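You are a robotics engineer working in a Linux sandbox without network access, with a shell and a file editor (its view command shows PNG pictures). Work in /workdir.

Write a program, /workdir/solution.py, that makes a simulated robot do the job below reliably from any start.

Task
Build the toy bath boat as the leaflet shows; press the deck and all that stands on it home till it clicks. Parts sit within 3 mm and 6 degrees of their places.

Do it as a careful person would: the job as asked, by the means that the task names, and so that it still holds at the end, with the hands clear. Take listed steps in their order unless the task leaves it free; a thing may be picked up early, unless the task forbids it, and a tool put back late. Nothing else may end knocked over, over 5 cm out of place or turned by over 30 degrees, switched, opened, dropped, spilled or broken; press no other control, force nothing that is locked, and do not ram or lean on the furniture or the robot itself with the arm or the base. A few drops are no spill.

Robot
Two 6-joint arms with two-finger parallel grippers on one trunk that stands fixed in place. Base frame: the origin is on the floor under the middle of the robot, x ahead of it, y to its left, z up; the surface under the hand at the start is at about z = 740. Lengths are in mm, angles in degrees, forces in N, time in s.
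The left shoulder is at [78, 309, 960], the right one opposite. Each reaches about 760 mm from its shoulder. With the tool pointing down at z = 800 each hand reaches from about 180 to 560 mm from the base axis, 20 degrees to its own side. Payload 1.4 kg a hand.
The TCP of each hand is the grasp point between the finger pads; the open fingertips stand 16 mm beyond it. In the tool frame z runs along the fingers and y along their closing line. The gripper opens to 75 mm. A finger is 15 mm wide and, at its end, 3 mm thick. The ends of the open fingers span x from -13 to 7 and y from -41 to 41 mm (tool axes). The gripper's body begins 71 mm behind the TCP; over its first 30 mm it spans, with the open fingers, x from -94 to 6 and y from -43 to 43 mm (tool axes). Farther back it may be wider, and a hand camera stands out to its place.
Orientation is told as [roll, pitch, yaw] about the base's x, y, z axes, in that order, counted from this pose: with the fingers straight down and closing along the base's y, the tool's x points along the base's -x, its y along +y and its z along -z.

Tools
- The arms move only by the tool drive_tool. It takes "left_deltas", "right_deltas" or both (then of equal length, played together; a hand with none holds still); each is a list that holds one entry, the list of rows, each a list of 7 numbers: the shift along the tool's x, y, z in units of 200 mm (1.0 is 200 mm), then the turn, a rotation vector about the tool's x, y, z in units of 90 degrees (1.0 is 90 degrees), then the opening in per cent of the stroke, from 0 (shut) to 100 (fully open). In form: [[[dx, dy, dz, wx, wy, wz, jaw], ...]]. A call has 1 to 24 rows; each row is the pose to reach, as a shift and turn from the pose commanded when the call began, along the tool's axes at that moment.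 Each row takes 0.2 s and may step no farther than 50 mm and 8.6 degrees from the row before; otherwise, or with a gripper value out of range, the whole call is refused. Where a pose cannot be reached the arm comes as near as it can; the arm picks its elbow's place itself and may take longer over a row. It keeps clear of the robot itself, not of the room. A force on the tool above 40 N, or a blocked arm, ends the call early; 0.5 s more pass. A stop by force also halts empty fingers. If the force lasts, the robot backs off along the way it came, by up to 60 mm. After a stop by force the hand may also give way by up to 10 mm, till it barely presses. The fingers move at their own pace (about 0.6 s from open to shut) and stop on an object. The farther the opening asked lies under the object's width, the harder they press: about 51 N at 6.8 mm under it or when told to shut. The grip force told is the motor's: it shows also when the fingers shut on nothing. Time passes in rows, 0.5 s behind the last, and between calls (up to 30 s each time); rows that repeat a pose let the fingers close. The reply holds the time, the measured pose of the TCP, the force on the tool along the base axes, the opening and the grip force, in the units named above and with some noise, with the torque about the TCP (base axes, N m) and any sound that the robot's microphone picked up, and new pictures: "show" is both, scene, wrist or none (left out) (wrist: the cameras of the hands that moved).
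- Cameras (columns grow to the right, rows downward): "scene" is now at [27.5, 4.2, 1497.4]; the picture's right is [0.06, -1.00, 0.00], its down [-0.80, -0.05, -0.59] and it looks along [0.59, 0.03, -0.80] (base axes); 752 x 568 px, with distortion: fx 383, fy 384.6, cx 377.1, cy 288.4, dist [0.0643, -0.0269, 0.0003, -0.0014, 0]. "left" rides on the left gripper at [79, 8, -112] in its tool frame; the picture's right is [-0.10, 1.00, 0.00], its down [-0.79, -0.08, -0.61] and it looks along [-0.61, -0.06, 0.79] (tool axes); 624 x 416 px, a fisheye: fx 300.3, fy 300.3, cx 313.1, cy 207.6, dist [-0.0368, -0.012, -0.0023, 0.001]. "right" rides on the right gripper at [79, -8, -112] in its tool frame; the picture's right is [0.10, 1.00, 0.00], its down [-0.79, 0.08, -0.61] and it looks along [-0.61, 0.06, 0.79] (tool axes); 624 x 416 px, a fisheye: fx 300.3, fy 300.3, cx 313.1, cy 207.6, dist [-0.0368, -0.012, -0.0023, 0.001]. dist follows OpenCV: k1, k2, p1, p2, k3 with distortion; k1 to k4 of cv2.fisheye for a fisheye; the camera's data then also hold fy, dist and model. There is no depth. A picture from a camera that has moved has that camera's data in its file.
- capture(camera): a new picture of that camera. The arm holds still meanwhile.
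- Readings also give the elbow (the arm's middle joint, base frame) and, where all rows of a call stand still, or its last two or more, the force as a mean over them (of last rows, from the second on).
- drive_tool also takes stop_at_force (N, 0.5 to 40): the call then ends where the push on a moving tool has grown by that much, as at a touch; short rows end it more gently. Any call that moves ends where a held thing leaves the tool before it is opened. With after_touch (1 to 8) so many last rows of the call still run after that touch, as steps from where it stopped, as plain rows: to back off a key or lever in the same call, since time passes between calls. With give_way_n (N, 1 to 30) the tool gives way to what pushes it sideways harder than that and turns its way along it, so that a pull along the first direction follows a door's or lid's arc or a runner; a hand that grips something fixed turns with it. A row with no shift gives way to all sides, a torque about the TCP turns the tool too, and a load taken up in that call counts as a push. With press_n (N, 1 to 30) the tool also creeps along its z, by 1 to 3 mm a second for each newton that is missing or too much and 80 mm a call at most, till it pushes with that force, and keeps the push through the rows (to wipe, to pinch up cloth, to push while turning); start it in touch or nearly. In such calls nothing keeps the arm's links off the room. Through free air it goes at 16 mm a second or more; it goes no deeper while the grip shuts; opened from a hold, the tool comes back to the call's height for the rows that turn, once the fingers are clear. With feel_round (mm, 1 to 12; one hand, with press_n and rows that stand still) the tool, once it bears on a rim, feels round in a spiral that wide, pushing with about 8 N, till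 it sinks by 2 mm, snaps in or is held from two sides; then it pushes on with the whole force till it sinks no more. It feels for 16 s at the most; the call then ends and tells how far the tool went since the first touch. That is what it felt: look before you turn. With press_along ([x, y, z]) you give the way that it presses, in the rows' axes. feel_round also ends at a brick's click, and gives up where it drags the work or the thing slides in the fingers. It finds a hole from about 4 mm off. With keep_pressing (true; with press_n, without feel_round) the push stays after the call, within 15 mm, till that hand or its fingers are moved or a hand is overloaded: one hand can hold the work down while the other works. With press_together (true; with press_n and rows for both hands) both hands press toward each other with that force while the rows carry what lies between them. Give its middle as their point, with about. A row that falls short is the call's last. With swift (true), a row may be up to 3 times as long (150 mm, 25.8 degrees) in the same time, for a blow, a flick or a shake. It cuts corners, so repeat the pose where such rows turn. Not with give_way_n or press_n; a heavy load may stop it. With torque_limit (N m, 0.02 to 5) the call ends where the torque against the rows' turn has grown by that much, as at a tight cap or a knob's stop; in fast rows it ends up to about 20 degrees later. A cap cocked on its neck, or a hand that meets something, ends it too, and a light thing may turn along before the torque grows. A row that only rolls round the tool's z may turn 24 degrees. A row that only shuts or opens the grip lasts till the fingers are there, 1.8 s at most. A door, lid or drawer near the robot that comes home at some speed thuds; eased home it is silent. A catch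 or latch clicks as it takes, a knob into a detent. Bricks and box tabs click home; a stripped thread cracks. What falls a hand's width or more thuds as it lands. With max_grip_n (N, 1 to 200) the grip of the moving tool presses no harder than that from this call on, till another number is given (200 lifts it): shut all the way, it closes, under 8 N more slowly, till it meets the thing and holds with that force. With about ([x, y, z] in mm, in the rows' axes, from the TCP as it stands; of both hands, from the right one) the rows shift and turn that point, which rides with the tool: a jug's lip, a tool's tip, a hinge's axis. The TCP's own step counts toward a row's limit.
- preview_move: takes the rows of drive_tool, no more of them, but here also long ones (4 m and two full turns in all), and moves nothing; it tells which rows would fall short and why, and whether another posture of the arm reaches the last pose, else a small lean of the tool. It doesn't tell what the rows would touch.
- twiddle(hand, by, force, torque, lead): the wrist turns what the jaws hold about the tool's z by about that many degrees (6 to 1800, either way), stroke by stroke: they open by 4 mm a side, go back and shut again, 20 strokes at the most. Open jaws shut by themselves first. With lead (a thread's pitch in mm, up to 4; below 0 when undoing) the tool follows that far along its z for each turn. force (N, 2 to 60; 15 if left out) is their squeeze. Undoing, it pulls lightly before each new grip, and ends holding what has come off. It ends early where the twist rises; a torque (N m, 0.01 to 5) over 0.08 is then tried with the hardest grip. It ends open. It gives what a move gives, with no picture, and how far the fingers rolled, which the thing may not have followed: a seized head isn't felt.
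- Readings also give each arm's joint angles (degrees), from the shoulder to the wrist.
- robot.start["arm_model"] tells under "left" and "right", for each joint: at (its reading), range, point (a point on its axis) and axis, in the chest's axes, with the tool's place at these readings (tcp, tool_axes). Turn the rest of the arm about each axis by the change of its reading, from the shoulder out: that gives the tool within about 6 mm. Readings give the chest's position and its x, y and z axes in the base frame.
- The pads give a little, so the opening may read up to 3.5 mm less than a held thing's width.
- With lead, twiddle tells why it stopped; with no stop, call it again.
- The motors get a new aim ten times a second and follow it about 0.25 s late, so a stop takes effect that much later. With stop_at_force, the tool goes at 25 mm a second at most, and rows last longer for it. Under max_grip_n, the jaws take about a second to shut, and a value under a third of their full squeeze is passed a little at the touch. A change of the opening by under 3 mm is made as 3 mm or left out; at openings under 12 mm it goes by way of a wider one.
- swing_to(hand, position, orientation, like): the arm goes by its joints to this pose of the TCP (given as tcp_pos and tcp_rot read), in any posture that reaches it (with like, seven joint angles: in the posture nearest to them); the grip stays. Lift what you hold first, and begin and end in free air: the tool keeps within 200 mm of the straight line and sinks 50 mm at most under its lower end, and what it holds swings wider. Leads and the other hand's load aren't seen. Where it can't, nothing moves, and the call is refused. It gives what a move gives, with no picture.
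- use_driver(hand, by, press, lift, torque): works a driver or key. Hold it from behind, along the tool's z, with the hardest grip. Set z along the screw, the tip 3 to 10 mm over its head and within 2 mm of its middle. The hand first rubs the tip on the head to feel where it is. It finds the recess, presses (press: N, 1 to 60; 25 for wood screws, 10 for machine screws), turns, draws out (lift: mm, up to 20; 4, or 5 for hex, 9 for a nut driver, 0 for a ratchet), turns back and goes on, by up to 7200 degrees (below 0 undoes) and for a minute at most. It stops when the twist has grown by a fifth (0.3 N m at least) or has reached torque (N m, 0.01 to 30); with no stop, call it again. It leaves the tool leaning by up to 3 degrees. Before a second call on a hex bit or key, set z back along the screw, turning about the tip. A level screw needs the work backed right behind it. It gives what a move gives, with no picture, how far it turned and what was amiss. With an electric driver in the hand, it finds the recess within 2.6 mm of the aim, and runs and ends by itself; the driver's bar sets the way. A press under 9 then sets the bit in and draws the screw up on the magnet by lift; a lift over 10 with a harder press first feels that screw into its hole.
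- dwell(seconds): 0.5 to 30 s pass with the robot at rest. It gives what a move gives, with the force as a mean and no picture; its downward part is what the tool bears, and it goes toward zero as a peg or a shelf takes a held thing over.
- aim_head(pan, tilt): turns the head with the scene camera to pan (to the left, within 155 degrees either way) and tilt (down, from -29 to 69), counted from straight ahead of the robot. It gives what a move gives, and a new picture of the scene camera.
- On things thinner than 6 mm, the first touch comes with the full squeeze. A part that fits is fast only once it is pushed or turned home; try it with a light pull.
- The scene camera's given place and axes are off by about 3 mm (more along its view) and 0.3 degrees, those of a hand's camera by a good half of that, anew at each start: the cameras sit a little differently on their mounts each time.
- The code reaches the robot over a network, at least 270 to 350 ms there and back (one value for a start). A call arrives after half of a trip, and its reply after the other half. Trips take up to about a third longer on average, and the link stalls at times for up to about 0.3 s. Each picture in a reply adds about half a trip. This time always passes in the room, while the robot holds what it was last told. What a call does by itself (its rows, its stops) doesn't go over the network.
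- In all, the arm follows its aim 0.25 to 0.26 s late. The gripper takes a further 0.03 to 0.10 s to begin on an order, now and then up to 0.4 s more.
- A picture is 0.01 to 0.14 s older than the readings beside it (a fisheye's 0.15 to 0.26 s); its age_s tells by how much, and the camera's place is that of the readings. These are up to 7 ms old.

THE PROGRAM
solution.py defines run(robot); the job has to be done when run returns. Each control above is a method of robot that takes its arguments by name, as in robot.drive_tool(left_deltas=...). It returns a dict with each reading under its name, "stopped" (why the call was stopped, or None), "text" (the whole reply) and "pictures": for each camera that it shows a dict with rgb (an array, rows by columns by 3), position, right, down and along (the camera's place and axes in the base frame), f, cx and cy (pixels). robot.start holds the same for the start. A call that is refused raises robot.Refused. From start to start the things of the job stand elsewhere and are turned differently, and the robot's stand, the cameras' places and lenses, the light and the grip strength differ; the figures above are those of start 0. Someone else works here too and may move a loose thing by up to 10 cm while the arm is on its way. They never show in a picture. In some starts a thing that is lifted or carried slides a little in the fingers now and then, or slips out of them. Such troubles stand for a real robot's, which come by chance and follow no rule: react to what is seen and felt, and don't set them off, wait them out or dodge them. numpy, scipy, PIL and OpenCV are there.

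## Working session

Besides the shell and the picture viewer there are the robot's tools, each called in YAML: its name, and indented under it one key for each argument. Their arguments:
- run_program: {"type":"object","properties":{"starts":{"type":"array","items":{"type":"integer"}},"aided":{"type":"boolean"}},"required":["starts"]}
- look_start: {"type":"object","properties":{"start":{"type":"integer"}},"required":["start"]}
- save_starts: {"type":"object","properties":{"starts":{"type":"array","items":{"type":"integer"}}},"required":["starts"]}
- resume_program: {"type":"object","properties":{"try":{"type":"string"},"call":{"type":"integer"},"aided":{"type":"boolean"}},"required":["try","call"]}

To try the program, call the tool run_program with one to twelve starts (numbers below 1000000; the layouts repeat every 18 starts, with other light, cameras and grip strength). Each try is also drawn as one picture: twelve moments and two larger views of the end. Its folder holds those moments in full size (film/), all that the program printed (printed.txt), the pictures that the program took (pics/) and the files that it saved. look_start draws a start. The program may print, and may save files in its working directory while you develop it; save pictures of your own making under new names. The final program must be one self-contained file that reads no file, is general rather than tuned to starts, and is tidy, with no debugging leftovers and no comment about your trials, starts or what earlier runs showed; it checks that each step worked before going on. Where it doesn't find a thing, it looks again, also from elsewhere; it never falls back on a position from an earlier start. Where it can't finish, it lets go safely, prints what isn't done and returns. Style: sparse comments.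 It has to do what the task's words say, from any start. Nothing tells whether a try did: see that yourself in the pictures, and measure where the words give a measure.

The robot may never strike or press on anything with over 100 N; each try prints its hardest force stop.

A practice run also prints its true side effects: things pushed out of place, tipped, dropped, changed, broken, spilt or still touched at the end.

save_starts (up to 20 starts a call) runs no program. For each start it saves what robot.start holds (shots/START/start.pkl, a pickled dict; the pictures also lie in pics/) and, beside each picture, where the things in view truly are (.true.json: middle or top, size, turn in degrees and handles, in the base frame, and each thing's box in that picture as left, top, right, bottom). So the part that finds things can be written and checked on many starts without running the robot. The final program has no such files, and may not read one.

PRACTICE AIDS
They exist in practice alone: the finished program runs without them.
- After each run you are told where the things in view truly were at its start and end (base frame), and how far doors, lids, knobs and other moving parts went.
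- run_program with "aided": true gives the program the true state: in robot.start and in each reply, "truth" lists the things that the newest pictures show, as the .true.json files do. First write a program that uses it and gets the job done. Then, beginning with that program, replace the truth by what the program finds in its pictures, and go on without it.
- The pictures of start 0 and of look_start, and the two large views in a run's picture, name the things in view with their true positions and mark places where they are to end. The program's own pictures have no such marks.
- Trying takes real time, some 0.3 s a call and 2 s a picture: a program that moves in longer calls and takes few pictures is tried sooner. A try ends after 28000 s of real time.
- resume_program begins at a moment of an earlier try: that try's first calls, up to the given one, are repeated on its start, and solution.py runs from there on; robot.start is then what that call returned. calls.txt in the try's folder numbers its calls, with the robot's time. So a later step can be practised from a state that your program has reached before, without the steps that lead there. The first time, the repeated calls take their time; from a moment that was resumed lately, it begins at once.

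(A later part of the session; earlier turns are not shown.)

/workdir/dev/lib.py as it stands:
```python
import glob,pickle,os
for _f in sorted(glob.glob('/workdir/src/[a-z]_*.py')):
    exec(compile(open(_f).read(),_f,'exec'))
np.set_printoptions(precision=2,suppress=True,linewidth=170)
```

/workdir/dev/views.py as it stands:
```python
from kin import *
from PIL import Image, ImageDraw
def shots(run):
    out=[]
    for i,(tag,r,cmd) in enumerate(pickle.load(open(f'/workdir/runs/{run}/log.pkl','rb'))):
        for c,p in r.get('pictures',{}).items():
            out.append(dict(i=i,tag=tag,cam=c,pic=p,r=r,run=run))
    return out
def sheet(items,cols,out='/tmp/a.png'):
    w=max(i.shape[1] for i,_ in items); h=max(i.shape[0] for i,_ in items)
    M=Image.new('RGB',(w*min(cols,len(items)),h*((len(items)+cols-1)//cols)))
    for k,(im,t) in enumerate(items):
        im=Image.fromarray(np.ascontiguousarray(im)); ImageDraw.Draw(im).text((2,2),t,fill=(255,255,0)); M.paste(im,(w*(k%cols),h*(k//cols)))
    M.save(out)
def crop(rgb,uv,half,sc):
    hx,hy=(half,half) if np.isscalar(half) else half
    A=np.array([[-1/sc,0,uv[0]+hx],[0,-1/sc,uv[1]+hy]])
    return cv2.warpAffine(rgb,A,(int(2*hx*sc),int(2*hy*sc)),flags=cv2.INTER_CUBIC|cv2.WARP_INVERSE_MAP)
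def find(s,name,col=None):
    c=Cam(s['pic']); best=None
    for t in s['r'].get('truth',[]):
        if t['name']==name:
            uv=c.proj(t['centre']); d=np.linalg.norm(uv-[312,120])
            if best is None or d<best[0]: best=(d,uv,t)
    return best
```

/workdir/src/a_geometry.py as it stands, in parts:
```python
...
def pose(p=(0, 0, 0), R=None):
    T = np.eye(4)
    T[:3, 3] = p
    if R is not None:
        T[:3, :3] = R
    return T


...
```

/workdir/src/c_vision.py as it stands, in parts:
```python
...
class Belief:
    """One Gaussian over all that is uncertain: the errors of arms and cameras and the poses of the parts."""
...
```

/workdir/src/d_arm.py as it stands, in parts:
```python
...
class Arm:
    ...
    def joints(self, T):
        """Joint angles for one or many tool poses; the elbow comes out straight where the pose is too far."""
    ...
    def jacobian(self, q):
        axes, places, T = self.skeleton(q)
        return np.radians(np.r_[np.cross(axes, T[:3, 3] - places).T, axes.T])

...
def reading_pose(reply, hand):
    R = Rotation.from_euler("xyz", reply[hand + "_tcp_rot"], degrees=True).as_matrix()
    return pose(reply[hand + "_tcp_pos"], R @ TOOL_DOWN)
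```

```bash
cd /workdir/dev && cat > t6.py <<'E'
from draw import *
a=Arm('left',Belief())
for run in ('005_start1','006_start1'):
  L=pickle.load(open(f'../runs/{run}/log.pkl','rb'))
  for t,r,c in L:
    if 'left_ft_force' in r and abs(r['left_ft_force'][2])>5 and c:
        T=reading_pose(r,'left'); q=a.joints(T); C=pose(*c['left']); J=a.jacobian(q)*57.3
        tau=J.T@np.r_[np.array(r['left_ft_force'])/1000,r['left_moment']]
        print(t,T[:3,3],r['left_ft_force'],r['left_moment'],'dq',a.joints(C)-q,'tau',tau)
E
python t6.py; cat ../runs/005_start1/printed.txt | tail -40; tail -30 ../runs/005_start1/solution.py
```

```text
go [369.9 129.5 755.1] [-2.2, 1.2, 5.1] [0.0, -0.06, 0.02] dq [-0.1   1.55  0.06 -1.42 -0.09 -0.2 ] tau [-0.02 -1.24  0.15  0.75 -0.05 -0.03]
go [369.8 129.5 754.9] [-3.3, 0.8, 8.7] [0.01, -0.11, 0.01] dq [-0.1   2.18  0.25 -2.33 -0.04 -0.1 ] tau [ 0.3  -2.31 -0.12  1.04 -0.23 -0.03]
go [370.  129.2 754.2] [-4.1, 1.9, 12.5] [0.06, -0.09, 0.01] dq [-0.03  3.31  0.76 -4.2   0.18 -0.03] tau [ 0.1  -3.29 -0.18  1.53 -0.16 -0.07]
go [370.1 129.2 753.8] [-2.8, 2.0, 18.6] [0.07, -0.23, 0.05] dq [-0.01  4.32  1.54 -6.53  0.21 -0.01] tau [-0.19 -5.68 -1.67  1.43 -0.1  -0.04]
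 [371.2 128.9 755.1] [-0.4, 0.4, 5.9] [0.03, -0.06, 0.04] dq [ 0.05 -0.93 -0.2   1.49  0.27  0.05] tau [-0.1  -1.91 -0.75  0.31 -0.03  0.02]
 [371.1 128.8 755. ] [-1.2, 1.5, 6.8] [0.03, -0.1, 0.0] dq [ 0.05 -1.01 -0.1   1.38  0.32  0.05] tau [-0.26 -2.   -0.45  0.6   0.07 -0.06]
 [371.2 128.7 754.3] [-2.6, 0.7, 16.5] [0.08, -0.16, 0.04] dq [ 0.02 -1.41  0.4   0.92  0.27  0.02] tau [ 0.19 -5.09 -1.62  1.19 -0.27  0.01]
 [371.2 128.7 754.3] [-3.4, 1.5, 15.5] [0.05, -0.15, 0.02] dq [ 0.06 -1.38  0.34  0.99  0.36  0.06] tau [ 0.1  -4.54 -1.04  1.4  -0.22 -0.04]
 [371.  128.1 753.1] [-4.1, 3.1, 29.2] [0.08, -0.29, 0.01] dq [ 0.25 -2.41  1.67 -0.31  1.05  0.35] tau [-0.27 -8.96 -2.67  2.27 -0.27 -0.12]
 [371.  128.1 753.1] [-3.5, 2.8, 29.5] [0.09, -0.3, 0.06] dq [ 0.25 -2.41  1.67 -0.31  1.05  0.35] tau [-0.33 -9.2  -2.98  2.11 -0.26 -0.05]
go [371.1 128.6 754.6] [2.1, -0.3, 13.7] [0.05, -0.07, 0.03] dq [ 0.31 -5.18 -1.13  6.24  1.03  0.41] tau [-0.3  -5.04 -2.98  0.02 -0.12  0.05]
1 3        pos [-2.3  2.6 -1.5] lag [2.3 0.4 1.5] dq [-0.16 -0.11 -0.27 -0.02  0.08 -0.16] F [2.0, -1.1, 0.2] 
1 5        pos [-1.5  4.3 -1.7] lag [1.5 0.7 1.7] dq [-0.15 -0.3  -0.02 -0.09  0.08 -0.15] F [0.9, -1.5, 0.0] 
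1 10       pos [-0.9  9.2 -1.1] lag [0.9 0.8 1.1] dq [-0.15 -0.28  0.12 -0.15  0.03 -0.15] F [2.8, -2.1, 1.1] 
1 9        pos [-2.1  7.7 -1. ] lag [2.1 1.3 1. ] dq [-0.29 -0.19 -0.02 -0.19  0.08 -0.09] F [-1.4, 1.1, -0.9] 
1 8        pos [-1.3  8.2 -0.8] lag [ 1.3 -0.2  0.8] dq [-0.03 -0.19  0.02 -0.24  0.08  0.07] F [0.2, 0.1, -0.2] 
1 7        pos [-0.6  7.1 -0.1] lag [ 0.6 -0.1  0.1] dq [-0.01 -0.07  0.05 -0.16  0.08  0.19] F [1.1, 0.1, -0.3] 
1 5        pos [-0.9  5.7  0.6] lag [ 0.9 -0.7 -0.6] dq [ 0.06  0.1  -0.05 -0.23  0.08  0.16] F [-1.3, 0.6, 0.1] 
1 0        pos [0.5 0.2 1.9] lag [-0.5 -0.2 -1.9] dq [ 0.09  0.32  0.   -0.05  0.09  0.19] F [-1.7, 0.9, -0.2] 
2 1        pos [ 0.8 -0.8  3. ] lag [-0.8  0.8 -2. ] dq [-0.04  0.26  0.13 -0.03  0.05  0.06] F [-1.5, 1.6, -0.2] 
2 2        pos [ 0.8 -0.9  3. ] lag [-0.8  0.9 -1. ] dq [-0.06  0.17  0.03  0.16  0.05  0.04] F [-2.1, 1.0, -0.3] 
2 3        pos [ 1.  -0.6  3.1] lag [-1.   0.6 -0.1] dq [ 0.03  0.13 -0.12  0.39  0.14  0.13] F [0.1, 0.2, 0.8] 
2 5        pos [-0.4  0.   3.5] lag [0.4 0.  1.5] dq [ 0.01 -0.01 -0.35  0.4   0.09  0.01] F [-0.8, -0.3, -1.0] 
2 10       pos [-2.2  0.4  5.9] lag [ 2.2 -0.4  4.1] dq [-0.04 -0.34 -0.56  0.4   0.13  0.06] F [1.1, -0.9, -1.2] 
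2 9        pos [-1.5  0.2  5.8] lag [ 1.5 -0.2  3.2] dq [-0.04 -0.33 -0.33  0.26  0.08  0.06] F [0.1, -0.1, -0.9] 
2 8        pos [0.  0.4 6.4] lag [ 0.  -0.4  1.6] dq [ 0.09 -0.26 -0.02  0.1   0.09  0.09] F [0.9, -0.9, 1.0] 
2 7        pos [-0.2 -0.3  6.4] lag [0.2 0.3 0.6] dq [-0.03 -0.21  0.15 -0.12  0.09  0.07] F [0.2, 0.5, -0.4] 
2 5        pos [ 0.8 -0.9  5.9] lag [-0.8  0.9 -0.9] dq [-0.06 -0.04  0.31 -0.13  0.05  0.04] F [-0.2, -0.4, 0.7] 
2 0        pos [ 0.4 -0.9  2. ] lag [-0.4  0.9 -2. ] dq [-0.05  0.25  0.13 -0.11  0.09 -0.05] F [0.7, 0.3, 1.3] 
low        pos [ -0.1  -1.4 -74.3] lag [ 0.1  1.4 -0.7] dq [-0.23  0.33 -0.33  0.4  -0.08 -0.23] F [1.6, 0.1, 0.1] 
z760       pos [  0.3  -1.  -88.6] lag [-0.3  1.  -1.4] dq [-0.15  0.4  -0.26  0.26 -0.08 -0.15] F [0.0, -0.1, 1.0] 
z755       pos [ -0.4  -0.9 -94.4] lag [ 0.4  0.9 -0.6] dq [-0.2   0.3  -0.33  0.3  -0.13 -0.2 ] F [0.5, -0.3, 0.5] 
z750       pos [ -0.3  -0.8 -94.6] lag [ 0.3  0.8 -5.4] dq [-0.15  0.89 -0.07 -0.64 -0.09 -0.25] F [-2.8, 1.5, 2.9] 
z745       pos [ -0.1  -0.5 -94.9] lag [  0.1   0.5 -10.1] dq [-0.1   1.55  0.06 -1.42 -0.09 -0.2 ] F [-2.2, 1.2, 5.1] 
z740       pos [ -0.2  -0.5 -95.1] lag [  0.2   0.5 -14.9] dq [-0.1   2.18  0.25 -2.33 -0.04 -0.1 ] F [-3.3, 0.8, 8.7] 
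z730       pos [  0.   -0.8 -95.8] lag [  0.    0.8 -24.2] dq [-0.03  3.31  0.76 -4.2   0.18 -0.03] F [-4.1, 1.9, 12.5] 
z720       pos [  0.1  -0.8 -96.2] lag [ -0.1   0.8 -33.8] dq [-0.01  4.32  1.54 -6.53  0.21 -0.01] F [-2.8, 2.0, 18.6] 
z750       pos [ -0.1  -0.8 -94.3] lag [ 0.1  0.8 -5.7] dq [ 0.02  0.59  0.49 -1.26  0.31  0.02] F [1.3, -0.7, 2.7] 
z775       pos [ -1.6   0.  -77.3] lag [1.6 0.  2.3] dq [ 0.03 -0.39 -0.04  0.02  0.31  0.03] F [-1.8, 0.6, -0.7] 
press5     pos [  1.2  -1.1 -94.9] lag [-1.2  1.1  6.9] dq [ 0.05 -0.93 -0.2   1.49  0.27  0.05] F [-0.4, 0.4, 5.9] 
['time_s: 58.5']
after      pos [  1.1  -1.2 -95. ] lag [-1.1  1.2  7. ] dq [ 0.05 -1.01 -0.1   1.38  0.32  0.05] F [-1.2, 1.5, 6.8] 
press15    pos [  1.2  -1.3 -95.7] lag [-1.2  1.3  7.7] dq [ 0.02 -1.41  0.4   0.92  0.27  0.02] F [-2.6, 0.7, 16.5] 
['time_s: 63.0']
after      pos [  1.2  -1.3 -95.7] lag [-1.2  1.3  7.7] dq [ 0.06 -1.38  0.34  0.99  0.36  0.06] F [-3.4, 1.5, 15.5] 
press30    pos [  1.   -1.9 -96.9] lag [-1.   1.9  8.9] dq [ 0.25 -2.41  1.67 -0.31  1.05  0.35] F [-4.1, 3.1, 29.2] 
['time_s: 67.4']
after      pos [  1.   -1.9 -96.9] lag [-1.   1.9  8.9] dq [ 0.25 -2.41  1.67 -0.31  1.05  0.35] F [-3.5, 2.8, 29.5] 
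up30       pos [  1.1  -1.4 -95.4] lag [-1.1  1.4 37.4] dq [ 0.31 -5.18 -1.13  6.24  1.03  0.41] F [2.1, -0.3, 13.7] 
up         pos [ -3.7  -1.  -54.5] lag [ 3.7  1.  64.5] dq [-0.06 -6.08 -6.46 12.12  0.75  0.04] F [-1.3, 0.6, -1.2] 
stopped None ['left hand out of reach, approached as far as the arm can: row 16 (row 16: the arm would meet the other arm; short by 1.0 mm and 7.0 degrees)']
import sys,os; sys.path.insert(0,'/workdir/dev')
from mv import *
def run(robot):
    b=Bot(robot); h='left'; R=rpy2R([0,0,0]); p=np.array([370,130,850.])
    def rep(tag):
        P,Q=b.pose(h); c=b.cmd[h]; r=b.last
        print(tag.ljust(10),'pos',P-p,'lag',c[0]-P,'dq',ik(h,*c)-ik(h,P,Q),'F',r[h+'_ft_force'],r['stopped'] or '')
    b.go(h,p,R); rep('go')
    b.note(robot.dwell(seconds=2)); rep('dwell')
    for ax in range(3):
        e=np.eye(3)[ax]
        for k in (1,2,3,5,10,9,8,7,5,0):
            b.go(h,p+e*k,R,hold=0); rep(f'{ax} {k}')
    b.go(h,p,R,jaw=0,hold=3)
    b.go(h,[370,130,775],R); rep('low')
    for z in (760,755,750,745,740,730,720,750,775):
        b.go(h,[370,130,z],R,step=5); rep(f'z{z}')
    b.go(h,[370,130,762],R); 
    for f in (5,15,30):
        r=b.note(robot.drive_tool(left_deltas=[[[0,0,0,0,0,0,0]]*12],press_n=f,show='none')); rep(f'press{f}'); print([l for l in r['text'].split('\n') if ':' not in l or 'press' in l or 'time' in l])
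        r=b.note(robot.drive_tool(left_deltas=[[[0,0,0,0,0,0,0]]*2],show='none')); rep('after')
    b.go(h,[370,130,792],R); rep('up30')
    b.go(h,[370,130,860],R); rep('up')
    b.go(h,[330,60,900],rpy2R([0,0,0]),jaw=100,show='wrist')
    for jaw,yaw in ((100,0),(30,0),(0,0),(100,60),(100,-70),(30,-70)):
        b.go('left',[380,40,900],rpy2R([0,0,yaw]),jaw=jaw,hold=4,show='wrist',tag='own')
        b.go('right',[380,-95,890],Rz(np.radians(90))@rpy2R([0,-45,0]),hold=2,show='wrist',tag='other')
    b.save()Traceback (most recent call last):
  File "/workdir/dev/t6.py", line 4, in <module>
    L=pickle.load(open(f'../runs/{run}/log.pkl','rb'))
                  ~~~~^^^^^^^^^^^^^^^^^^^^^^^^^^^^^^^
FileNotFoundError: [Errno 2] No such file or directory: '../runs/006_start1/log.pkl'
```

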